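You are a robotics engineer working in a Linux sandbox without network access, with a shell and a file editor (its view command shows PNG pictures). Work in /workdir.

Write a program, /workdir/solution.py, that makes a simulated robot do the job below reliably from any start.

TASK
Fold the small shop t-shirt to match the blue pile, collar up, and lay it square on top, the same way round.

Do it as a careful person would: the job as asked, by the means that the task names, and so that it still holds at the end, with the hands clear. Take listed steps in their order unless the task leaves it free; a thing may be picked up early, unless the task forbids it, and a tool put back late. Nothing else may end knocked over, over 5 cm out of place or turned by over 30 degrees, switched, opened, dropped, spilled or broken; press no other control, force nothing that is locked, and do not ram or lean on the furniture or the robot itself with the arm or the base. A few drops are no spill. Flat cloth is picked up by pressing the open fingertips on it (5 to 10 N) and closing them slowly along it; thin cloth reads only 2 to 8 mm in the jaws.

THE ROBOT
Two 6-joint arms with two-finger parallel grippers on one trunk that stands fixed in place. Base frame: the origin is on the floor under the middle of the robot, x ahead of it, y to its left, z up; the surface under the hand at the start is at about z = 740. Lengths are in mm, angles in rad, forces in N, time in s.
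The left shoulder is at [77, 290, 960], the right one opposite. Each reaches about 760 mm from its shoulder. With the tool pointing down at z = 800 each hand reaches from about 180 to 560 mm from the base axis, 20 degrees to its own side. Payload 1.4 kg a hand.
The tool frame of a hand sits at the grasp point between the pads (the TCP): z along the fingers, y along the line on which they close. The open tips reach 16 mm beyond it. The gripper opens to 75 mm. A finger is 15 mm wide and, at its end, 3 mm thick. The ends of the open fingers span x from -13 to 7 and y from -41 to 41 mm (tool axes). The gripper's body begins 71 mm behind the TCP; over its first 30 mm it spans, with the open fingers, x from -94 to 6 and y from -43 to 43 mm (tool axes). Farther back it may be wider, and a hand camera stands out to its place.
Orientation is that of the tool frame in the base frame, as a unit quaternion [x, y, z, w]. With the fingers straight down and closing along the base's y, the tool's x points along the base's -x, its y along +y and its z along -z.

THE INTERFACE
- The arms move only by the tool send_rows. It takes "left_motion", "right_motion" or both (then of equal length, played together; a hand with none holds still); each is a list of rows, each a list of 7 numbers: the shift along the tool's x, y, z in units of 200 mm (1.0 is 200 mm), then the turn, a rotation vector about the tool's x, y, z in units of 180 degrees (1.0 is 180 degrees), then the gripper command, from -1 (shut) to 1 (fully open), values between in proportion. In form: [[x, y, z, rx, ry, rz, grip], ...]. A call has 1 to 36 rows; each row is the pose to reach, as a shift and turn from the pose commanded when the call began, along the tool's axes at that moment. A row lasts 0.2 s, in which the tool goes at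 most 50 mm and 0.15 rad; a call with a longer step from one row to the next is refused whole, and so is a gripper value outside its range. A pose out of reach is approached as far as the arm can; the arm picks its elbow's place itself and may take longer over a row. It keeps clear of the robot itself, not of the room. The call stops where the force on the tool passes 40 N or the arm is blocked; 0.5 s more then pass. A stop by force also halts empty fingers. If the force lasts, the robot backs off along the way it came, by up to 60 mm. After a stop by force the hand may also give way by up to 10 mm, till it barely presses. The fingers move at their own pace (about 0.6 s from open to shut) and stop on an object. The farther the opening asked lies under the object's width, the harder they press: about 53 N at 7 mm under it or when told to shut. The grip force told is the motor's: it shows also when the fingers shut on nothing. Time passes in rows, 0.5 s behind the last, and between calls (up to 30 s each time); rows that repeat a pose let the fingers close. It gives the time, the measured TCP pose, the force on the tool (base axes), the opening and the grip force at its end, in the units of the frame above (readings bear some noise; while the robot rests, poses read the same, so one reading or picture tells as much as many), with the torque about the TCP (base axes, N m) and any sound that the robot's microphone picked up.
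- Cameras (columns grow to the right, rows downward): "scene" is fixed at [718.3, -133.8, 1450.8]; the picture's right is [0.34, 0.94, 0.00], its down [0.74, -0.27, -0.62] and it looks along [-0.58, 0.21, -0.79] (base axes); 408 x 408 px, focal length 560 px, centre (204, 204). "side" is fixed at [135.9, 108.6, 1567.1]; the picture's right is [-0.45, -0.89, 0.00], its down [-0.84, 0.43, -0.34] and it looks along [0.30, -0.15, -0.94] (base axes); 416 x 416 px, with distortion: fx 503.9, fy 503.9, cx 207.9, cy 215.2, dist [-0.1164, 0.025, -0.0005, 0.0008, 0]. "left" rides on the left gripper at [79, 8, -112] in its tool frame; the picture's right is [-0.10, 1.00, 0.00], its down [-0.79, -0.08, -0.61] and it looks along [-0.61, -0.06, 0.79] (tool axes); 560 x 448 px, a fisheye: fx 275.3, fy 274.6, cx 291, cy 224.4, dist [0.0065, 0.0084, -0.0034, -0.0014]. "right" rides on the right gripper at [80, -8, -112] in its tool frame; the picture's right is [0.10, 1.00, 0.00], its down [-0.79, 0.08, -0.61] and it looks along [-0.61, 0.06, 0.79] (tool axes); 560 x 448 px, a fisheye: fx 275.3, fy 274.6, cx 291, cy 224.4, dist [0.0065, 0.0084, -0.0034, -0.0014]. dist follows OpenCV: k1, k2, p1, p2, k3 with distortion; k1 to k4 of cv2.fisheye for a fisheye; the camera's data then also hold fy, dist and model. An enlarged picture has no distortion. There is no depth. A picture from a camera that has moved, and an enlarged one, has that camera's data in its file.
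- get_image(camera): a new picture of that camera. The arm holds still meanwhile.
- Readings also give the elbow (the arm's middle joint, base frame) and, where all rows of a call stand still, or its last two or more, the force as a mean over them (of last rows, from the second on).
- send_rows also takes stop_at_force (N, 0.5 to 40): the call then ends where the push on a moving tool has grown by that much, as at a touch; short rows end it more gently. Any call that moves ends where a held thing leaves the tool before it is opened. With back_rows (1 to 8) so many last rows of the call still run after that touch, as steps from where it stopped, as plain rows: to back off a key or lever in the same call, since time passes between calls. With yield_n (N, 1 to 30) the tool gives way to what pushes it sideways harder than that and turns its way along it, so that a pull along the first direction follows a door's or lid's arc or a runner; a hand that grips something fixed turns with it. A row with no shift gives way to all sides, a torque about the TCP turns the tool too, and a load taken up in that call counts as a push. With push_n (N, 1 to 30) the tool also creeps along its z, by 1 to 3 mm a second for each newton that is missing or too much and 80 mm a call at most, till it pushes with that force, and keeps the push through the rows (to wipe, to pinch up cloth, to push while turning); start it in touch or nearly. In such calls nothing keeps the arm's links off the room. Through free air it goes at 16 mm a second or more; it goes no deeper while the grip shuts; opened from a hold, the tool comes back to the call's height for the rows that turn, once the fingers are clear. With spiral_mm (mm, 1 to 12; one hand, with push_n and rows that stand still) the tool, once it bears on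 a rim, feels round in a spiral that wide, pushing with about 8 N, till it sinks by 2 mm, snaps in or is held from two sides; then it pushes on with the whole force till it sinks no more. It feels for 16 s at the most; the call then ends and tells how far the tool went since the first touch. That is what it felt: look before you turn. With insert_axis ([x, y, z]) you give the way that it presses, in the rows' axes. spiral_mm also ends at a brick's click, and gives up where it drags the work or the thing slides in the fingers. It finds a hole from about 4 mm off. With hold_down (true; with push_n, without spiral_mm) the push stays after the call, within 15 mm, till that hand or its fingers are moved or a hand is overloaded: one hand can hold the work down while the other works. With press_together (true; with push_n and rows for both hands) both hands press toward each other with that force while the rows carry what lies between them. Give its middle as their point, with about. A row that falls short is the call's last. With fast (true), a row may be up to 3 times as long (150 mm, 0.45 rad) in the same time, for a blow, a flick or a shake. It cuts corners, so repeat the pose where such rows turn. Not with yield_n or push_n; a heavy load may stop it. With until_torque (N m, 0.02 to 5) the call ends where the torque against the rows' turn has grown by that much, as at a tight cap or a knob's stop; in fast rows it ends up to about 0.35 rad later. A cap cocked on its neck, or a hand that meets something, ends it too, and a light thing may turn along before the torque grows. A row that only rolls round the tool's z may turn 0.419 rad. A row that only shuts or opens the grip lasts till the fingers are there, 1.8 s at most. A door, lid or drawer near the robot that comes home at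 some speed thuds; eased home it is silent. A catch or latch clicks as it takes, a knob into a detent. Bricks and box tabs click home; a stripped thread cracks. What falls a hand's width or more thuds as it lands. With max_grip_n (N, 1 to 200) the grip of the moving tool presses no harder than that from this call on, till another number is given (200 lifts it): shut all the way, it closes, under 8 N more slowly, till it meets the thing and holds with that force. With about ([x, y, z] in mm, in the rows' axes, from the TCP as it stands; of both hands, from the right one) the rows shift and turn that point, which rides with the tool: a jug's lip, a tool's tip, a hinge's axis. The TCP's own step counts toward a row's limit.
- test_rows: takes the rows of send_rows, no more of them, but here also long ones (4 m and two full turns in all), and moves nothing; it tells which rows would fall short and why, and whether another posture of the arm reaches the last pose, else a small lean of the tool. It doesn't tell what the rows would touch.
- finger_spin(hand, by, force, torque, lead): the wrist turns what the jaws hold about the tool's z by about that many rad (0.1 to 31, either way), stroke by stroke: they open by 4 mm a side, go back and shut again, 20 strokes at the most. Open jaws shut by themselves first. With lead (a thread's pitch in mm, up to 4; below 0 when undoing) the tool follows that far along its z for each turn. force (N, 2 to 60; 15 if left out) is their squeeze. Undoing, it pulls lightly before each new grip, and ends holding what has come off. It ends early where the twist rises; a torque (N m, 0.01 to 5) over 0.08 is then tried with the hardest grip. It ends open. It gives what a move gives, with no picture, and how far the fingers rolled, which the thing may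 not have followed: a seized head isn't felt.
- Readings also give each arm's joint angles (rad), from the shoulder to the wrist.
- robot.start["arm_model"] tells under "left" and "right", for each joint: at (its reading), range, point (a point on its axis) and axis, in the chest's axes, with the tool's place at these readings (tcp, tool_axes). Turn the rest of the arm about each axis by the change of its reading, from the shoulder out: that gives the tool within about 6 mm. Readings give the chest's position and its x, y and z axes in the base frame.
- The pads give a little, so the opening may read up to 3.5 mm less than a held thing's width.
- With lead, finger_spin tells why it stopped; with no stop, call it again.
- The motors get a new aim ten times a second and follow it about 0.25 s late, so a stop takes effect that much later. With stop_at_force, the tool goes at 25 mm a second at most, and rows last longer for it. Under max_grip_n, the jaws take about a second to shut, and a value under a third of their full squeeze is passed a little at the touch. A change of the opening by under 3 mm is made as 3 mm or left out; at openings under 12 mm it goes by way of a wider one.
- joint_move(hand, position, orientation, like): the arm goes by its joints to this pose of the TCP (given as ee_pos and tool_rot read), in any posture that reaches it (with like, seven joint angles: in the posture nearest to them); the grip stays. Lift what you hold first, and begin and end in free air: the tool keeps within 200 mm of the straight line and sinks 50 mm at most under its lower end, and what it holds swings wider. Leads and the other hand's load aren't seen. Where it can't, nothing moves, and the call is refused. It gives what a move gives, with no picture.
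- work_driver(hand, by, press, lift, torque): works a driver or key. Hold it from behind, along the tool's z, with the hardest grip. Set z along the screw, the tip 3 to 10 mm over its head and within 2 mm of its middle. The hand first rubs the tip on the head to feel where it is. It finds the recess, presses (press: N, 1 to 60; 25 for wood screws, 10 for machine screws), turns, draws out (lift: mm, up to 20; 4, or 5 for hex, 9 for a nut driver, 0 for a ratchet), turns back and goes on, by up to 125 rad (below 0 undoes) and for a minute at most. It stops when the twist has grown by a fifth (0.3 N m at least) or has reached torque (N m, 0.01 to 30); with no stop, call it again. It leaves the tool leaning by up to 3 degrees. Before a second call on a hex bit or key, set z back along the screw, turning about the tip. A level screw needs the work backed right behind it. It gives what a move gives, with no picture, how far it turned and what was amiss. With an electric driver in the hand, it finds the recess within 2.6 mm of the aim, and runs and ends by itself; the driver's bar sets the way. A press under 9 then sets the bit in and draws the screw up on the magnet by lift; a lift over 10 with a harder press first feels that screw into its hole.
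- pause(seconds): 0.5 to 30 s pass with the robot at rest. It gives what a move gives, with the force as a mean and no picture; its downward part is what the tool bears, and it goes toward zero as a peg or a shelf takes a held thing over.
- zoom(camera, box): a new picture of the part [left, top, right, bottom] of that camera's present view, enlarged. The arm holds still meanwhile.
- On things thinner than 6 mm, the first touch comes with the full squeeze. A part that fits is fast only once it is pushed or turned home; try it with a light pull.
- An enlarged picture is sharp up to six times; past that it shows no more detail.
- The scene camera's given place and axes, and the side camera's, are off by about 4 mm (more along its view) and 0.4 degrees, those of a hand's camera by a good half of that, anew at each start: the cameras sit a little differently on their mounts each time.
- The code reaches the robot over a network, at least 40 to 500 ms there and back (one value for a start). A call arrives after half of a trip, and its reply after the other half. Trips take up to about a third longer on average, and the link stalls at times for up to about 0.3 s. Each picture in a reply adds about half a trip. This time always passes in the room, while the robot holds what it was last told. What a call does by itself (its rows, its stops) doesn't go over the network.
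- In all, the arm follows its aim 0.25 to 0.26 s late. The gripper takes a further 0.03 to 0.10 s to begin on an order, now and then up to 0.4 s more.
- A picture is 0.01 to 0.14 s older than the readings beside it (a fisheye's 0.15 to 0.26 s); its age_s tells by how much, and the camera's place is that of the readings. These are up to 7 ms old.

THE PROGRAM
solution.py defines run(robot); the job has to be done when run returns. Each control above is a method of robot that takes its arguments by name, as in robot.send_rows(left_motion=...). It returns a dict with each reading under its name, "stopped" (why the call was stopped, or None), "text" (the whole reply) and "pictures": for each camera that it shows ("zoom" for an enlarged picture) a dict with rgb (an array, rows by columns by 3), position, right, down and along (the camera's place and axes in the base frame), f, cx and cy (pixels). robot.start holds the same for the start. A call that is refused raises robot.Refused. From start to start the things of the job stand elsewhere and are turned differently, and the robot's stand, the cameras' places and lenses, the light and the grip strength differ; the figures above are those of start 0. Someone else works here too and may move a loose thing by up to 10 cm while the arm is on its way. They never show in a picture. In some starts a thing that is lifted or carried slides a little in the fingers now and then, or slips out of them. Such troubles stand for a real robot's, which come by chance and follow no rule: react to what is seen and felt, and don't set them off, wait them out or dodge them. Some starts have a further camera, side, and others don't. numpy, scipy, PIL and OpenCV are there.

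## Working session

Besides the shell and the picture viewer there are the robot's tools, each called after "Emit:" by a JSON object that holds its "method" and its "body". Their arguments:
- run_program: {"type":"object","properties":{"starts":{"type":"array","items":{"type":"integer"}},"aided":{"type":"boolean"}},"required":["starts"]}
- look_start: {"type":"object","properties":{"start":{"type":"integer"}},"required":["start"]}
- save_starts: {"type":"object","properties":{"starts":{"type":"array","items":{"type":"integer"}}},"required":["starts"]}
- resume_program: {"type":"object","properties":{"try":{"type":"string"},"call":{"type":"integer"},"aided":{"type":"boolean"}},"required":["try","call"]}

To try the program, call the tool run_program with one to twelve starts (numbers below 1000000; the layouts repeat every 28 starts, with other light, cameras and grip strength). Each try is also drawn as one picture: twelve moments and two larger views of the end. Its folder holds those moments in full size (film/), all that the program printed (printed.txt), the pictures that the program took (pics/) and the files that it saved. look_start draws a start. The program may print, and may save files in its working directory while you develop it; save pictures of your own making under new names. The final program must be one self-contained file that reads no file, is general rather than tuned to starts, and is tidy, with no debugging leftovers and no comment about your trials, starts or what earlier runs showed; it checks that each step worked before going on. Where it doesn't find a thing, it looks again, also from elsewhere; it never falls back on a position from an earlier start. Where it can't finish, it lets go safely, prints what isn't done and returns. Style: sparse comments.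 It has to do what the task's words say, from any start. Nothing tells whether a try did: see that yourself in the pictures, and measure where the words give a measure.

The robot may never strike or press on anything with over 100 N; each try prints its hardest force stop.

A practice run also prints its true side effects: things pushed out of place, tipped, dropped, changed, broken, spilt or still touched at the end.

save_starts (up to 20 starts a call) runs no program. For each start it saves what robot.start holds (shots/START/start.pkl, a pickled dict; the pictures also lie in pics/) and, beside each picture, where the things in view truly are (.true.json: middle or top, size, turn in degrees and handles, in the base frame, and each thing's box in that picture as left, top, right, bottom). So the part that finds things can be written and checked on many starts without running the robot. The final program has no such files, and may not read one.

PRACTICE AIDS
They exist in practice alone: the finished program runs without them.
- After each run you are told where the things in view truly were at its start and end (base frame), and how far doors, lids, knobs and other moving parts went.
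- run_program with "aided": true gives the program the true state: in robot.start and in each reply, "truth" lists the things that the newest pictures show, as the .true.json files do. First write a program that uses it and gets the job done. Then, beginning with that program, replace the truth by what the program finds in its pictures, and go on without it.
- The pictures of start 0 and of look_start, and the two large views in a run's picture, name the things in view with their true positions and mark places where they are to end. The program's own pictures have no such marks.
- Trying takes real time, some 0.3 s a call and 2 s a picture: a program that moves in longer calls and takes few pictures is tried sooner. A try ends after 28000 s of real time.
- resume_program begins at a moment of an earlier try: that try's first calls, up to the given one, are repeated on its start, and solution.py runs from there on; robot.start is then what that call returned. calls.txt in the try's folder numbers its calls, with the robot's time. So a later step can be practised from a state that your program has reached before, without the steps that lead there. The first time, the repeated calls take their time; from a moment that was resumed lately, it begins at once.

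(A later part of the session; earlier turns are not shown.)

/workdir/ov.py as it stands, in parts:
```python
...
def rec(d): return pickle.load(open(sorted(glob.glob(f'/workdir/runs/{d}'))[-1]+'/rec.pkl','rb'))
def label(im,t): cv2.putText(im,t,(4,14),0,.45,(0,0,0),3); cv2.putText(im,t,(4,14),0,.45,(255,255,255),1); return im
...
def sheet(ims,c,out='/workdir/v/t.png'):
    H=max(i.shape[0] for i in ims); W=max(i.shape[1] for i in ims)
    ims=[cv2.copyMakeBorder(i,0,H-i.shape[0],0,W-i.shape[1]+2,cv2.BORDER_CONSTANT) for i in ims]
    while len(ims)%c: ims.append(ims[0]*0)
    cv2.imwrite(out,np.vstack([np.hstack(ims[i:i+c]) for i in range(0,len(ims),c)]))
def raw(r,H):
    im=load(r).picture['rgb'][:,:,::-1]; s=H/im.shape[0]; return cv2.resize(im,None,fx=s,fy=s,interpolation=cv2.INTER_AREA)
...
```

Emit:
{"method": "run_program", "body": {"starts": [448,449,450,451,453,455,456,462,463,466,467,470], "aided": true}}

```text
start 448: the program ran to its end; ended at 425 s after 241 calls; force stops 3, the hardest at 40 N; side effects: none; picture: runs/041_start448/film.png
truly, at the start (base frame, mm): small shop t-shirt middle [484.0, 32.0, 742.0], its own corners (two of the hem, then the upper outer ends) [[255.0, -188.0, 742.0], [200.0, 172.0, 743.0], [568.0, 322.0, 743.0], [651.0, -220.0, 743.0]], the middle of its top edge [705.0, 66.0, 742.0], 100% lying open; folded blue t-shirt middle [320.0, -361.0, 771.0], turned -67.0 degrees; folded blue t-shirt middle [328.0, -352.0, 750.0], turned -69.0 degrees
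truly, at the end (base frame, mm): small shop t-shirt middle [395.0, 74.0, 753.0], its own corners (two of the hem, then the upper outer ends) [[496.0, 60.0, 752.0], [461.0, 20.0, 748.0], [396.0, -2.0, 752.0], [475.0, 148.0, 748.0]], the middle of its top edge [511.0, 33.0, 742.0], 28% lying open; folded blue t-shirt middle [320.0, -361.0, 771.0], turned -67.0 degrees; folded blue t-shirt middle [328.0, -352.0, 750.0], turned -69.0 degrees
failed lay it on the pile Missed('stopped in row 4 (right hand): the force on the tool passed its limit at 40 N (the readings are from after the stop); the commanded pose is now the measured one')

start 449: the program ran to its end; ended at 471 s after 251 calls; force stops 2, the hardest at 40 N; side effects: none; picture: runs/041_start449/film.png
truly, at the start (base frame, mm): small shop t-shirt middle [505.0, -23.0, 742.0], its own corners (two of the hem, then the upper outer ends) [[236.0, -192.0, 742.0], [255.0, 172.0, 743.0], [646.0, 244.0, 743.0], [617.0, -304.0, 743.0]], the middle of its top edge [729.0, -35.0, 742.0], 100% lying open; folded blue t-shirt middle [424.0, -450.0, 771.0], turned -70.0 degrees; folded blue t-shirt middle [433.0, -438.0, 750.0], turned -73.0 degrees
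truly, at the end (base frame, mm): small shop t-shirt middle [419.0, -458.0, 796.0], its own corners (two of the hem, then the upper outer ends) [[512.0, -394.0, 792.0], [516.0, -475.0, 786.0], [444.0, -433.0, 786.0], [427.0, -399.0, 790.0]], the middle of its top edge [519.0, -430.0, 783.0], 27% lying open; folded blue t-shirt middle [424.0, -450.0, 771.0], turned -70.0 degrees; folded blue t-shirt middle [433.0, -438.0, 750.0], turned -73.0 degrees

start 450: the program ran to its end; ended at 357 s after 237 calls; force stops 3, the hardest at 40 N; side effects: none; picture: runs/041_start450/film.png
truly, at the start (base frame, mm): small shop t-shirt middle [491.0, 86.0, 742.0], its own corners (two of the hem, then the upper outer ends) [[321.0, -181.0, 742.0], [182.0, 156.0, 743.0], [504.0, 389.0, 743.0], [714.0, -119.0, 743.0]], the middle of its top edge [698.0, 172.0, 742.0], 100% lying open; folded blue t-shirt middle [336.0, -332.0, 771.0], turned -64.0 degrees; folded blue t-shirt middle [343.0, -324.0, 750.0], turned -67.0 degrees
truly, at the end (base frame, mm): small shop t-shirt middle [388.0, 104.0, 752.0], its own corners (two of the hem, then the upper outer ends) [[496.0, 111.0, 749.0], [474.0, 27.0, 750.0], [362.0, -1.0, 755.0], [395.0, 103.0, 745.0]], the middle of its top edge [504.0, 73.0, 742.0], 29% lying open; folded blue t-shirt middle [336.0, -332.0, 771.0], turned -64.0 degrees; folded blue t-shirt middle [343.0, -324.0, 750.0], turned -67.0 degrees
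failed lay it on the pile Missed('stopped in row 4 (right hand): the force on the tool passed its limit at 40 N (the readings are from after the stop); the commanded pose is now the measured one')

start 451: the program ran to its end; ended at 423 s after 229 calls; force stops 0; side effects: none; picture: runs/041_start451/film.png
truly, at the start (base frame, mm): small shop t-shirt middle [555.0, 155.0, 742.0], its own corners (two of the hem, then the upper outer ends) [[289.0, -19.0, 742.0], [301.0, 346.0, 743.0], [691.0, 425.0, 743.0], [673.0, -124.0, 743.0]], the middle of its top edge [779.0, 148.0, 742.0], 100% lying open; folded blue t-shirt middle [462.0, -398.0, 771.0], turned -114.0 degrees; folded blue t-shirt middle [472.0, -394.0, 750.0], turned -117.0 degrees
truly, at the end (base frame, mm): small shop t-shirt middle [457.0, -418.0, 794.0], its own corners (two of the hem, then the upper outer ends) [[562.0, -413.0, 790.0], [513.0, -511.0, 792.0], [430.0, -525.0, 786.0], [536.0, -319.0, 792.0]], the middle of its top edge [555.0, -485.0, 782.0], 29% lying open; folded blue t-shirt middle [461.0, -401.0, 771.0], turned -114.0 degrees; folded blue t-shirt middle [472.0, -394.0, 750.0], turned -117.0 degrees

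start 453: the program ran to its end; ended at 348 s after 214 calls; force stops 0; side effects: none; picture: runs/041_start453/film.png
truly, at the start (base frame, mm): small shop t-shirt middle [461.0, 80.0, 742.0], its own corners (two of the hem, then the upper outer ends) [[216.0, -123.0, 742.0], [188.0, 241.0, 743.0], [566.0, 363.0, 743.0], [609.0, -184.0, 743.0]], the middle of its top edge [684.0, 97.0, 742.0], 100% lying open; folded blue t-shirt middle [370.0, -360.0, 771.0], turned -81.0 degrees; folded blue t-shirt middle [382.0, -348.0, 750.0], turned -84.0 degrees
truly, at the end (base frame, mm): small shop t-shirt middle [367.0, -382.0, 795.0], its own corners (two of the hem, then the upper outer ends) [[466.0, -320.0, 792.0], [476.0, -424.0, 794.0], [373.0, -485.0, 780.0], [372.0, -397.0, 800.0]], the middle of its top edge [475.0, -367.0, 787.0], 27% lying open; folded blue t-shirt middle [370.0, -360.0, 771.0], turned -81.0 degrees; folded blue t-shirt middle [382.0, -348.0, 750.0], turned -84.0 degrees

start 455: the program ran to its end; ended at 377 s after 233 calls; force stops 0; side effects: none; picture: runs/041_start455/film.png
truly, at the start (base frame, mm): small shop t-shirt middle [520.0, 143.0, 742.0], its own corners (two of the hem, then the upper outer ends) [[287.0, -73.0, 742.0], [238.0, 289.0, 743.0], [608.0, 432.0, 743.0], [683.0, -111.0, 743.0]], the middle of its top edge [742.0, 174.0, 742.0], 100% lying open; folded blue t-shirt middle [553.0, -400.0, 771.0], turned -82.0 degrees; folded blue t-shirt middle [565.0, -389.0, 750.0], turned -85.0 degrees
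truly, at the end (base frame, mm): small shop t-shirt middle [552.0, -394.0, 795.0], its own corners (two of the hem, then the upper outer ends) [[659.0, -349.0, 791.0], [651.0, -443.0, 784.0], [561.0, -412.0, 786.0], [557.0, -305.0, 794.0]], the middle of its top edge [664.0, -411.0, 783.0], 28% lying open; folded blue t-shirt middle [553.0, -400.0, 771.0], turned -82.0 degrees; folded blue t-shirt middle [565.0, -389.0, 750.0], turned -85.0 degrees

start 456: the program ran to its end; ended at 348 s after 208 calls; force stops 0; side effects: none; picture: runs/041_start456/film.png
truly, at the start (base frame, mm): small shop t-shirt middle [479.0, -76.0, 742.0], its own corners (two of the hem, then the upper outer ends) [[306.0, -341.0, 742.0], [171.0, -3.0, 743.0], [495.0, 226.0, 743.0], [699.0, -283.0, 743.0]], the middle of its top edge [687.0, 8.0, 742.0], 100% lying open; folded blue t-shirt middle [442.0, -534.0, 771.0], turned -88.0 degrees; folded blue t-shirt middle [451.0, -528.0, 750.0], turned -90.0 degrees
truly, at the end (base frame, mm): small shop t-shirt middle [433.0, -550.0, 794.0], its own corners (two of the hem, then the upper outer ends) [[515.0, -528.0, 790.0], [517.0, -581.0, 795.0], [420.0, -643.0, 754.0], [447.0, -462.0, 796.0]], the middle of its top edge [553.0, -566.0, 783.0], 29% lying open; folded blue t-shirt middle [442.0, -534.0, 771.0], turned -88.0 degrees; folded blue t-shirt middle [451.0, -528.0, 750.0], turned -90.0 degrees

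start 462: the program ran to its end; ended at 350 s after 208 calls; force stops 0; side effects: none; picture: runs/041_start462/film.png
truly, at the start (base frame, mm): small shop t-shirt middle [496.0, 23.0, 742.0], its own corners (two of the hem, then the upper outer ends) [[224.0, -140.0, 742.0], [250.0, 224.0, 743.0], [643.0, 288.0, 743.0], [602.0, -260.0, 743.0]], the middle of its top edge [719.0, 7.0, 742.0], 100% lying open; folded blue t-shirt middle [423.0, -468.0, 771.0], turned -61.0 degrees; folded blue t-shirt middle [430.0, -459.0, 750.0], turned -64.0 degrees
truly, at the end (base frame, mm): small shop t-shirt middle [422.0, -484.0, 795.0], its own corners (two of the hem, then the upper outer ends) [[491.0, -397.0, 790.0], [502.0, -494.0, 783.0], [483.0, -545.0, 798.0], [421.0, -462.0, 786.0]], the middle of its top edge [506.0, -419.0, 783.0], 27% lying open; folded blue t-shirt middle [423.0, -468.0, 771.0], turned -61.0 degrees; folded blue t-shirt middle [430.0, -459.0, 750.0], turned -64.0 degrees

start 463: the program ran to its end; ended at 408 s after 231 calls; force stops 0; side effects: none; picture: runs/041_start463/film.png
truly, at the start (base frame, mm): small shop t-shirt middle [480.0, 123.0, 742.0], its own corners (two of the hem, then the upper outer ends) [[205.0, -36.0, 742.0], [237.0, 328.0, 743.0], [630.0, 386.0, 743.0], [583.0, -161.0, 743.0]], the middle of its top edge [703.0, 104.0, 742.0], 100% lying open; folded blue t-shirt middle [416.0, -400.0, 771.0], turned -114.0 degrees; folded blue t-shirt middle [426.0, -396.0, 750.0], turned -116.0 degrees
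truly, at the end (base frame, mm): small shop t-shirt middle [415.0, -412.0, 795.0], its own corners (two of the hem, then the upper outer ends) [[522.0, -427.0, 794.0], [477.0, -476.0, 783.0], [438.0, -397.0, 794.0], [413.0, -462.0, 804.0]], the middle of its top edge [501.0, -474.0, 784.0], 27% lying open; folded blue t-shirt middle [416.0, -400.0, 771.0], turned -114.0 degrees; folded blue t-shirt middle [426.0, -396.0, 750.0], turned -116.0 degrees

start 466: the program ran to its end; ended at 373 s after 244 calls; force stops 0; side effects: none; picture: runs/041_start466/film.png
truly, at the start (base frame, mm): small shop t-shirt middle [459.0, 113.0, 742.0], its own corners (two of the hem, then the upper outer ends) [[189.0, -53.0, 742.0], [211.0, 311.0, 743.0], [602.0, 380.0, 743.0], [569.0, -168.0, 743.0]], the middle of its top edge [683.0, 100.0, 742.0], 100% lying open; folded blue t-shirt middle [316.0, -448.0, 771.0], turned -77.0 degrees; folded blue t-shirt middle [326.0, -435.0, 750.0], turned -80.0 degrees
truly, at the end (base frame, mm): small shop t-shirt middle [300.0, -482.0, 795.0], its own corners (two of the hem, then the upper outer ends) [[375.0, -426.0, 792.0], [387.0, -542.0, 796.0], [349.0, -585.0, 796.0], [294.0, -465.0, 786.0]], the middle of its top edge [402.0, -449.0, 784.0], 27% lying open; folded blue t-shirt middle [316.0, -448.0, 771.0], turned -77.0 degrees; folded blue t-shirt middle [326.0, -435.0, 750.0], turned -80.0 degrees

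start 467: the program ran to its end; ended at 362 s after 233 calls; force stops 0; side effects: none; picture: runs/041_start467/film.png
truly, at the start (base frame, mm): small shop t-shirt middle [547.0, 82.0, 742.0], its own corners (two of the hem, then the upper outer ends) [[301.0, -119.0, 742.0], [275.0, 245.0, 743.0], [653.0, 365.0, 743.0], [694.0, -183.0, 743.0]], the middle of its top edge [770.0, 98.0, 742.0], 100% lying open; folded blue t-shirt middle [534.0, -435.0, 771.0], turned -108.0 degrees; folded blue t-shirt middle [544.0, -434.0, 750.0], turned -110.0 degrees
truly, at the end (base frame, mm): small shop t-shirt middle [533.0, -466.0, 794.0], its own corners (two of the hem, then the upper outer ends) [[644.0, -467.0, 791.0], [611.0, -540.0, 793.0], [494.0, -564.0, 774.0], [543.0, -471.0, 798.0]], the middle of its top edge [623.0, -538.0, 785.0], 28% lying open; folded blue t-shirt middle [534.0, -435.0, 771.0], turned -108.0 degrees; folded blue t-shirt middle [544.0, -434.0, 750.0], turned -110.0 degrees

start 470: the program ran to its end; ended at 331 s after 209 calls; force stops 0; side effects: none; picture: runs/041_start470/film.png
truly, at the start (base frame, mm): small shop t-shirt middle [483.0, -17.0, 742.0], its own corners (two of the hem, then the upper outer ends) [[321.0, -290.0, 742.0], [172.0, 43.0, 743.0], [487.0, 285.0, 743.0], [711.0, -216.0, 743.0]], the middle of its top edge [688.0, 74.0, 742.0], 100% lying open; folded blue t-shirt middle [314.0, -455.0, 771.0], turned -109.0 degrees; folded blue t-shirt middle [324.0, -453.0, 750.0], turned -112.0 degrees
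truly, at the end (base frame, mm): small shop t-shirt middle [303.0, -487.0, 793.0], its own corners (two of the hem, then the upper outer ends) [[414.0, -485.0, 790.0], [374.0, -550.0, 794.0], [309.0, -530.0, 790.0], [303.0, -527.0, 796.0]], the middle of its top edge [407.0, -535.0, 784.0], 28% lying open; folded blue t-shirt middle [314.0, -455.0, 771.0], turned -109.0 degrees; folded blue t-shirt middle [324.0, -453.0, 750.0], turned -112.0 degrees; red pack middle [413.0, 770.0, 751.0], turned 0.0 degrees
```

```bash
cd /workdir; for d in runs/041_*; do echo ${d##*t} $(head -1 $d/log.txt) $(grep -h FINAL $d/log.txt | sed 's/.*off/off/; s/true[^ ]* [^ ]*//'); grep -h -E 'MISSED|FAILED|!!|>>' $d/log.txt | cut -c1-150; done; python3 st.py 041 packet
```

```text
448 slack 0 late 0
  !! 189 stopped in row 4 (right hand): the force on the tool passed its limit at 40 N (the readings are from after the stop); the commanded pose is n
  MISSED stopped in row 4 (right hand): the force on the tool passed its limit at 40 N (the readings are from after the stop); th
  !! 209 stopped in row 4 (right hand): the force on the tool passed its limit at 40 N (the readings are from after the stop); the commanded pose is n
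  MISSED stopped in row 4 (right hand): the force on the tool passed its limit at 40 N (the readings are from after the stop); th
  !! 228 stopped in row 4 (right hand): the force on the tool passed its limit at 40 N (the readings are from after the stop); the commanded pose is n
  MISSED stopped in row 4 (right hand): the force on the tool passed its limit at 40 N (the readings are from after the stop); th
FAILED hand: [(H.shifted(hand, inward * t), 48) for t in np.arange(1, 5) / 4]})
449 slack 22 late 1 off [-3. -5.] turn -6 u -121..112 v -118..105 size 209x204 neck [99. 1.] hem [102. 38. 85. -42.] z 796 top 824
  !! 196 stopped in row 4 (right hand): the force on the tool passed its limit at 40 N (the readings are from after the stop); the commanded pose is n
  MISSED stopped in row 4 (right hand): the force on the tool passed its limit at 40 N (the readings are from after the stop); th
  !! 214 stopped in row 4 (right hand): the force on the tool passed its limit at 40 N (the readings are from after the stop); the commanded pose is n
  MISSED stopped in row 4 (right hand): the force on the tool passed its limit at 40 N (the readings are from after the stop); th
450 slack 40 late 0
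  !! 188 stopped in row 4 (right hand): the force on the tool passed its limit at 40 N (the readings are from after the stop); the commanded pose is n
  MISSED stopped in row 4 (right hand): the force on the tool passed its limit at 40 N (the readings are from after the stop); th
  !! 205 stopped in row 4 (right hand): the force on the tool passed its limit at 40 N (the readings are from after the stop); the commanded pose is n
  MISSED stopped in row 4 (right hand): the force on the tool passed its limit at 40 N (the readings are from after the stop); th
  !! 224 stopped in row 4 (right hand): the force on the tool passed its limit at 40 N (the readings are from after the stop); the commanded pose is n
  MISSED stopped in row 4 (right hand): the force on the tool passed its limit at 40 N (the readings are from after the stop); th
FAILED hand: [(H.shifted(hand, inward * t), 48) for t in np.arange(1, 5) / 4]})
451 slack 0 late 1 off [ 7. -19.] turn -5 u -94..105 v -151..97 size 182x229 neck [114. -9.] hem [ 86. 57. 90. -52.] z 794 top 821
453 slack 22 late 0 off [ 5. -19.] turn -3 u -96..105 v -136..90 size 183x218 neck [98. 0.] hem [ 94. 48. 93. -56.] z 795 top 827
455 slack 40 late 1 off [1. 5.] turn -6 u -110..120 v -115..117 size 206x212 neck [110. -20.] hem [107. 42. 96. -51.] z 795 top 819
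456 slack 0 late 0 off [ -2. -14.] turn -13 u -121..112 v -145..109 size 214x209 neck [114. 3.] hem [ 70. 33. 82. -19.] z 794 top 823
462 slack 22 late 1 off [-3. -5.] turn 4 u -106..103 v -117..106 size 204x209 neck [100. 1.] hem [ 99. 27. 56. -60.] z 795 top 824
463 slack 40 late 0 off [ 6. -6.] turn -3 u -105..125 v -115..101 size 203x206 neck [103. -21.] hem [100. 30. 83. -34.] z 795 top 820
466 slack 0 late 1 off [-22. -25.] turn -1 u -129..100 v -129..79 size 210x204 neck [105. 7.] hem [ 84. 35. 72. -81.] z 795 top 824
467 slack 22 late 0 off [ 10. -22.] turn -7 u -90..128 v -145..89 size 185x214 neck [111. -35.] hem [100. 38. 101. -42.] z 794 top 825
470 slack 40 late 1 off [ 3. -22.] turn -10 u -119..122 v -146..95 size 212x206 neck [114. -4.] hem [ 96. 43. 92. -33.] z 793 top 818
```

```bash
cd /workdir; for n in 448 449 450 453 466 470; do echo "--- $n"; sed -n '/^== 10/,/^== 11/p' runs/041_start$n/log.txt | grep -E 'press|close|!!|grip|settle|packet pic' | cut -c1-135; done; sed -n '/^== 10/,/^== 11/p' runs/041_start470/log.txt | grep creep | tr '\n' ' '
```

```text
--- 448
  settle #185 t=342/1896 r tip=[365.  -7. 767.] err=[-0. -0. -1.] cmd=[ 5.  1. -0.] rerr=[ 0. -0.  0.] F=[-3. -1.  2.] w=49.1
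  press  #188 t=346/1931 r tip=[366.  -6. 758.] err=[ 1.  1. -9.] cmd=[  4.  -0. -10.] rerr=[ 2. -0.  1.] F=[-4. -3.  6.] w=46.0
  !! 189 stopped in row 4 (right hand): the force on the tool passed its limit at 40 N (the readings are from after the stop); the comm
  packet pic62 (398,77)@335.6 [234.7 212.4]
  settle #203 t=371/1992 r tip=[368.  -4. 774.] err=[7. 5. 6.] cmd=[ 6.  0. -1.] rerr=[ 1. -1.  0.] F=[-2. -1.  2.] w=49.1
  press  #208 t=377/2027 r tip=[370.  -2. 760.] err=[ 8.  6. -8.] cmd=[  5.  -1. -13.] rerr=[ 3. -1.  1.] F=[-5. -5.  9.] w=49.1
  !! 209 stopped in row 4 (right hand): the force on the tool passed its limit at 40 N (the readings are from after the stop); the comm
  packet pic67 (399,76)@336.5 [234.5 213.4]
  settle #223 t=402/2091 r tip=[366.  -8. 771.] err=[4. 1. 3.] cmd=[ 6.  2. -2.] rerr=[ 0. -1.  0.] F=[-3. -0.  1.] w=48.0
  press  #227 t=407/2114 r tip=[366.  -6. 758.] err=[ 4.  4. -9.] cmd=[  6.   0. -13.] rerr=[ 2. -0.  1.] F=[-4. -5. 10.] w=48.0
  !! 228 stopped in row 4 (right hand): the force on the tool passed its limit at 40 N (the readings are from after the stop); the comm
--- 449
  settle #192 t=370/1915 r tip=[389. -97. 769.] err=[5. 2. 2.] cmd=[-5. -1. -6.] rerr=[ 0. -1.  0.] F=[1. 1. 2.] w=47.9
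  press  #195 t=374/1930 r tip=[390. -96. 755.] err=[  6.   3. -13.] cmd=[ -6.  -2. -10.] rerr=[ 1. -1.  0.] F=[-1.  1.  3.] w=47.9
  !! 196 stopped in row 4 (right hand): the force on the tool passed its limit at 40 N (the readings are from after the stop); the comm
  packet pic62 (408,-8)@345.6 [228.8 211.9]
  settle #210 t=398/1986 r tip=[386. -98. 768.] err=[ 3. -0.  1.] cmd=[-5.  2. -6.] rerr=[-0. -1. -0.] F=[0. 0. 2.] w=47.9
  press  #213 t=402/1992 r tip=[386. -98. 754.] err=[  3.  -1. -13.] cmd=[ -6.   2. -10.] rerr=[ 0. -1. -0.] F=[-2. -3.  6.] w=47.9
  !! 214 stopped in row 4 (right hand): the force on the tool passed its limit at 40 N (the readings are from after the stop); the comm
  packet pic67 (407,-6)@345.5 [229.5 207.8]
  settle #228 t=426/2041 r tip=[387. -99. 768.] err=[ 5. -0. -0.] cmd=[-2.  0. -4.] rerr=[-0. -1. -0.] F=[-0.  0.  1.] w=49.8
  press  #231 t=430/2043 r tip=[388. -98. 756.] err=[  5.   1. -12.] cmd=[ -2.  -1. -10.] rerr=[ 1. -1. -0.] F=[-2. -1.  6.] w=49.8
  close  #233 t=435/2064 r tip=[393. -71. 747.] err=[ 10.  28. -21.] cmd=[  1.   1. -11.] rerr=[ 2.  0. -1.] F=[-3. -3.  6.] w=8.4
  grip [  1. -66.] side -103.92041587336819
  settle #242 t=453/2178 r tip=[ 440. -533.  801.] err=[-1.  1.  1.] cmd=[  7. -12.  -5.] rerr=[-0.  0. -0.] F=[-5.  5. -1.] w=8.0
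--- 450
  settle #185 t=299/1734 r tip=[366.  19. 769.] err=[1. 1. 1.] cmd=[-1.  0. -9.] rerr=[ 0. -0.  0.] F=[ 0. -0.  1.] w=48.0
  press  #187 t=301/1743 r tip=[366.  19. 759.] err=[ 1.  1. -9.] cmd=[ -1.   0. -13.] rerr=[ 0.  0. -0.] F=[-1. -4.  7.] w=48.0
  !! 188 stopped in row 4 (right hand): the force on the tool passed its limit at 40 N (the readings are from after the stop); the comm
  packet pic62 (397,106)@340.5 [240.2 215.4]
  settle #202 t=320/1807 r tip=[370.  19. 769.] err=[4. 1. 1.] cmd=[-5. -0. -7.] rerr=[ 0. -1. -0.] F=[0. 0. 2.] w=48.0
  press  #204 t=322/1816 r tip=[370.  20. 759.] err=[ 4.  2. -8.] cmd=[ -5.  -1. -12.] rerr=[ 1. -0. -1.] F=[-0. -2.  6.] w=48.0
  !! 205 stopped in row 4 (right hand): the force on the tool passed its limit at 40 N (the readings are from after the stop); the comm
  packet pic67 (397,105)@340.8 [239.9 218.1]
  settle #219 t=341/1865 r tip=[372.  20. 769.] err=[3. 0. 2.] cmd=[ 2.  8. -0.] rerr=[-0. -1. -0.] F=[-3. -2.  2.] w=48.0
  press  #223 t=345/1878 r tip=[373.  21. 758.] err=[ 5.  2. -9.] cmd=[  1.   6. -12.] rerr=[ 1. -0. -0.] F=[-5. -8. 10.] w=48.0
  !! 224 stopped in row 4 (right hand): the force on the tool passed its limit at 40 N (the readings are from after the stop); the comm
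--- 453
  settle #189 t=305/1649 r tip=[384. -10. 768.] err=[-0.  1.  0.] cmd=[-2. -0. -3.] rerr=[-0. -0.  1.] F=[-5. -2.  1.] w=46.9
  press  #193 t=309/1687 r tip=[381. -11. 755.] err=[ -4.  -0. -13.] cmd=[  1.   0. -12.] rerr=[1. 1. 1.] F=[-4. -3.  6.] w=46.9
  close  #195 t=312/1731 r tip=[386.  19. 750.] err=[  2.  30. -18.] cmd=[ -1.  -0. -16.] rerr=[2. 1. 2.] F=[-4. -3.  6.] w=8.8
  grip [ -3. -68.] side -106.19978894693693
  settle #205 t=328/1923 r tip=[ 379. -452.  801.] err=[ 2. -2.  1.] cmd=[-5. -5. -9.] rerr=[-1. -0.  0.] F=[2. 1. 3.] w=8.3
--- 466
  settle #219 t=335/1742 r tip=[355. -79. 773.] err=[8. 1. 5.] cmd=[ 3.  0. -1.] rerr=[ 0. -2. -0.] F=[-3. -0.  2.] w=49.3
  press  #223 t=339/1784 r tip=[356. -75. 761.] err=[ 9.  5. -7.] cmd=[  2.  -4. -11.] rerr=[ 2. -2.  1.] F=[-5. -2.  7.] w=49.1
  close  #225 t=342/1824 r tip=[374. -54. 753.] err=[ 27.  27. -15.] cmd=[ -1.   1. -12.] rerr=[ 2. -2.  1.] F=[-4. -3.  6.] w=8.3
  grip [  9. -60.] side -105.3297482492455
  settle #235 t=358/2008 r tip=[ 324. -533.  803.] err=[-1. -0.  3.] cmd=[ 10. -13.  -8.] rerr=[0. 0. 0.] F=[-2.  3.  4.] w=8.0
--- 470
  settle #186 t=292/1635 r tip=[ 419. -100.  768.] err=[ 1. -0.  1.] cmd=[ 3.  3. -5.] rerr=[ 0. -0. -0.] F=[-4. -0.  2.] w=49.2
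  press  #188 t=295/1658 r tip=[421. -98. 762.] err=[ 2.  2. -6.] cmd=[  2.   1. -12.] rerr=[ 1. -1.  0.] F=[-5. -2.  6.] w=49.2
  close  #190 t=299/1709 r tip=[429. -67. 757.] err=[ 10.  33. -11.] cmd=[  0.  -1. -16.] rerr=[ 3. -1.  0.] F=[-4. -2.  7.] w=9.2
  grip [  1. -62.] side -104.06620312819624
  settle #200 t=315/1949 r tip=[ 282. -534.  803.] err=[2. 2. 3.] cmd=[ -6. -18. -11.] rerr=[ 0. -1. -0.] F=[1. 5. 5.] w=9.2
  creep [-1.  1. -1.]    creep [-1.  0.  1.]    creep [0. 1. 6.]    creep [-3.  4.  5.]    creep [-2.  0.  0.]    creep [ 2. -1.  1.]    creep [3. 3. 5.]  
```

View /workdir/v/t.png

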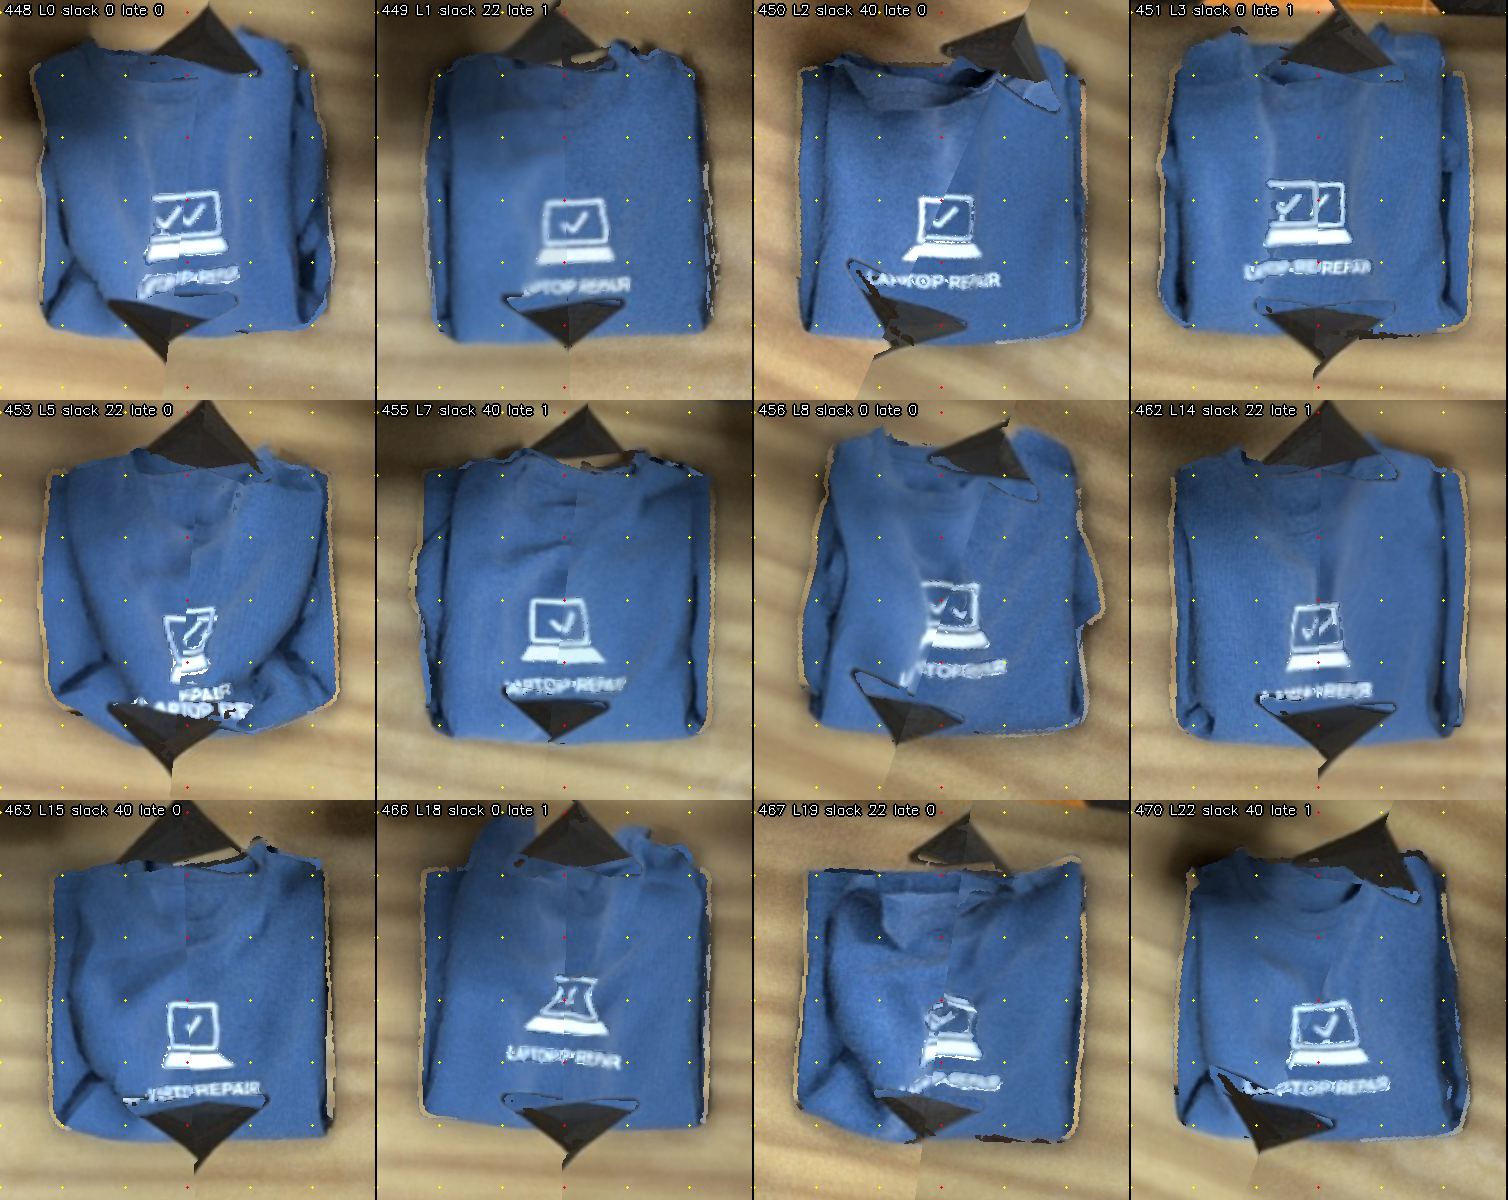

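```bash
cd /workdir; python3 - <<'E'
from ov import *
ims=[]
for n in (449,462,453,467):
    R=rec(f'041_start{n}'); V=[r for r in R if r['tag']=='7']
    sc=[r for r in V if r['cam']=='scene']; L=[r for r in V if r['cam']=='left']; Rr=[r for r in V if r['cam']=='right']
    for r in (sc[0],sc[1],L[1],L[2]): ims.append(label(raw(r,330)[:,-412:],str(n)))
sheet(ims,4)
E
for n in 449 462 453 467; do echo "--- $n"; sed -n '/^== 6/,/^== 8/p' runs/041_start$n/log.txt | grep -E 'close|carry|refit' | cut -c1-75,90-135; done
```

```text
--- 449
  refit pic28 (420, 0) [475. -21.] -> [-12.  16.] 7.6 [102. 104.]
  refit pic30 (446, 0) [490.  -3.] -> [-2. -1.] 0.8 [ 99. 100.]
  close  #107 t=211/920 l tip=[485.  80. 746.] err=[  2.  -8. -14.] cmd=[ -rerr=[-3.  0.  0.] F=[-2.  2.  8.] w=6.5
  close  #107 t=211/920 r tip=[497. -91. 743.] err=[ -1.   5. -17.] cmd=[ -rerr=[3. 1. 0.] F=[-2. -1.  9.] w=8.7
  carry #108 t=215/964 l tip=[518.  88. 970.] err=[  1.  -1. -13.] cmd=[-1.=[0. 1. 1.] F=[-0. -2. -2.] w=6.1
  carry #108 t=215/964 r tip=[517. -95. 970.] err=[ -1.   2. -13.] cmd=[ 1.=[-0.  1. -0.] F=[-2. -0. -3.] w=4.6
  refit pic34 (0, 0) [263.  -6.] -> [19.  6.] -1.5 [109. 105.]
  carry #113 t=220/1004 l tip=[436.  90. 882.] err=[ 2. -1. -6.] cmd=[-2.  0. 1. 0.] F=[ 6. -3. -1.] w=6.1
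  carry #113 t=220/1004 r tip=[434. -95. 883.] err=[ 4.  0. -5.] cmd=[-4. --0.  1. -0.] F=[4. 2. 0.] w=4.6
  refit pic38 (0, 0) [282.   1.] -> [-2.  2.] 0.0 [106. 104.]
  carry #118 t=226/1056 l tip=[330.  92. 763.] err=[ 7. -3.  5.] cmd=[-7.  -1. -1. -0.] F=[2. 1. 1.] w=6.1
  carry #118 t=226/1056 r tip=[328. -87. 764.] err=[8. 4. 6.] cmd=[-8. -4.  -1.  0.] F=[2. 0. 2.] w=4.6
--- 462
  refit pic28 (420, 0) [488.  25.] -> [-10.  13.] 5.9 [108. 105.]
  refit pic30 (446, 0) [505.  39.] -> [2. 2.] 0.6 [104. 100.]
  close  #100 t=166/651 l tip=[502. 132. 745.] err=[ -1.  -6. -15.] cmd=[ -rerr=[-3.  1.  0.] F=[-3.  1.  7.] w=3.2
  close  #100 t=166/651 r tip=[515. -47. 748.] err=[  1.   5. -12.] cmd=[ -rerr=[ 2. -0.  0.] F=[-6. -1.  6.] w=4.3
  carry #101 t=171/700 l tip=[515. 134. 975.] err=[-2. -3. -8.] cmd=[2. 3. . 0.] F=[-4.  0. -3.] w=3.2
  carry #101 t=171/700 r tip=[517. -53. 967.] err=[  0.   1. -16.] cmd=[-0.=[-1.  1. -0.] F=[-1. -0. -3.] w=4.0
  refit pic34 (0, 0) [262.  41.] -> [10. -7.] 0.9 [112. 116.]
  carry #106 t=174/742 l tip=[424. 131. 882.] err=[ 3. -0. -6.] cmd=[-3.  0. 1. 1.] F=[ 5. -1. -0.] w=3.2
  carry #106 t=174/742 r tip=[428. -60. 882.] err=[ 4. -0. -6.] cmd=[-4.  00.  1. -1.] F=[ 6.  2. -1.] w=4.0
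  refit pic38 (0, 0) [272.  34.] -> [-1. -3.] -0.1 [110. 112.]
  carry #111 t=179/791 l tip=[322. 120. 767.] err=[10. -7.  9.] cmd=[-10.  =[-2. -2. -0.] F=[2. 1. 3.] w=2.9
  carry #111 t=179/791 r tip=[323. -59. 764.] err=[8. 5. 6.] cmd=[-8. -5. --1.  0.] F=[2. 0. 1.] w=4.0
--- 453
  refit pic28 (420, 0) [447.  74.] -> [-15.  11.] 7.2 [100. 104.]
  refit pic30 (446, 0) [457.  89.] -> [ 0. -3.] 0.1 [99. 97.]
  close  #104 t=174/852 l tip=[444. 170. 746.] err=[  2.  -9. -14.] cmd=[ -rerr=[-3. -0.  0.] F=[-0.  1.  9.] w=4.6
  close  #104 t=174/852 r tip=[478.  -1. 743.] err=[  0.   1. -17.] cmd=[ -rerr=[ 2.  1. -0.] F=[-5. -2.  7.] w=8.3
  carry #105 t=179/897 l tip=[512. 183. 980.] err=[-3. -3. -3.] cmd=[3. 3.  0.  0.] F=[-3. -1. -3.] w=4.4
  carry #105 t=179/897 r tip=[536.   4. 992.] err=[1. 2. 9.] cmd=[-1. -2. --1. -0.] F=[-5. -2. -2.] w=4.2
  refit pic34 (0, 0) [272.  64.] -> [ 42. -13.] -1.2 [106. 113.]
  carry #110 t=182/925 l tip=[458. 164. 882.] err=[ 1.  2. -6.] cmd=[-1. -2. 1. 1.] F=[ 5. -0. -1.] w=4.4
  carry #110 t=182/925 r tip=[476. -23. 878.] err=[  2.  -2. -10.] cmd=[-2.=[-1.  1. -1.] F=[6. 3. 1.] w=4.1
  refit pic38 (0, 0) [316.  56.] -> [-1. -3.] 0.4 [108. 110.]
  carry #115 t=185/963 l tip=[355. 147. 763.] err=[ 8. -2.  5.] cmd=[-8.  21. -1. -0.] F=[3. 1. 2.] w=4.4
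  carry #115 t=185/963 r tip=[372. -33. 757.] err=[ 5.  1. -1.] cmd=[-5. -10. -0.  0.] F=[4. 1. 0.] w=4.1
--- 467
  refit pic32 (420, 0) [483.   5.] -> [-6.  6.] 3.0 [108. 106.]
  refit pic34 (446, 0) [502.  14.] -> [-2. -3.] 0.4 [106. 100.]
  close  #123 t=188/800 l tip=[492. 102. 746.] err=[  4.  -7. -14.] cmd=[ -rerr=[-3. -1. -0.] F=[-1.  0.  7.] w=4.8
  close  #123 t=188/800 r tip=[523. -77. 740.] err=[  6.   4. -20.] cmd=[ -rerr=[ 2. -1.  0.] F=[-2. -1.  5.] w=3.6
  carry #124 t=192/839 l tip=[514. 107. 966.] err=[ -0.  -1. -17.] cmd=[ 0.=[1. 1. 1.] F=[-0. -1. -3.] w=4.5
  carry #124 t=192/839 r tip=[534. -81. 975.] err=[-1.  3. -8.] cmd=[ 1. -30.  0. -0.] F=[-3.  0. -2.] w=3.4
  refit pic38 (0, 0) [272. -15.] -> [14. -5.] 1.3 [105. 108.]
  carry #129 t=196/868 l tip=[426.  97. 882.] err=[ 3.  0. -6.] cmd=[-3. -0. 0. 0.] F=[ 5. -3. -1.] w=4.5
  carry #129 t=196/868 r tip=[448. -95. 881.] err=[ 1. -0. -7.] cmd=[-1.  00.  1. -1.] F=[6. 2. 0.] w=3.4
  refit pic42 (0, 0) [286. -18.] -> [ 1. -3.] 0.8 [103. 105.]
  carry #134 t=200/907 l tip=[323.  76. 768.] err=[ 8. -4. 10.] cmd=[ -8.  =[-1. -1. -0.] F=[2. 1. 3.] w=4.5
  carry #134 t=200/907 r tip=[ 345. -110.  758.] err=[2. 2. 0.] cmd=[-2. -2. 0. 0.] F=[3. 0. 0.] w=3.4
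```

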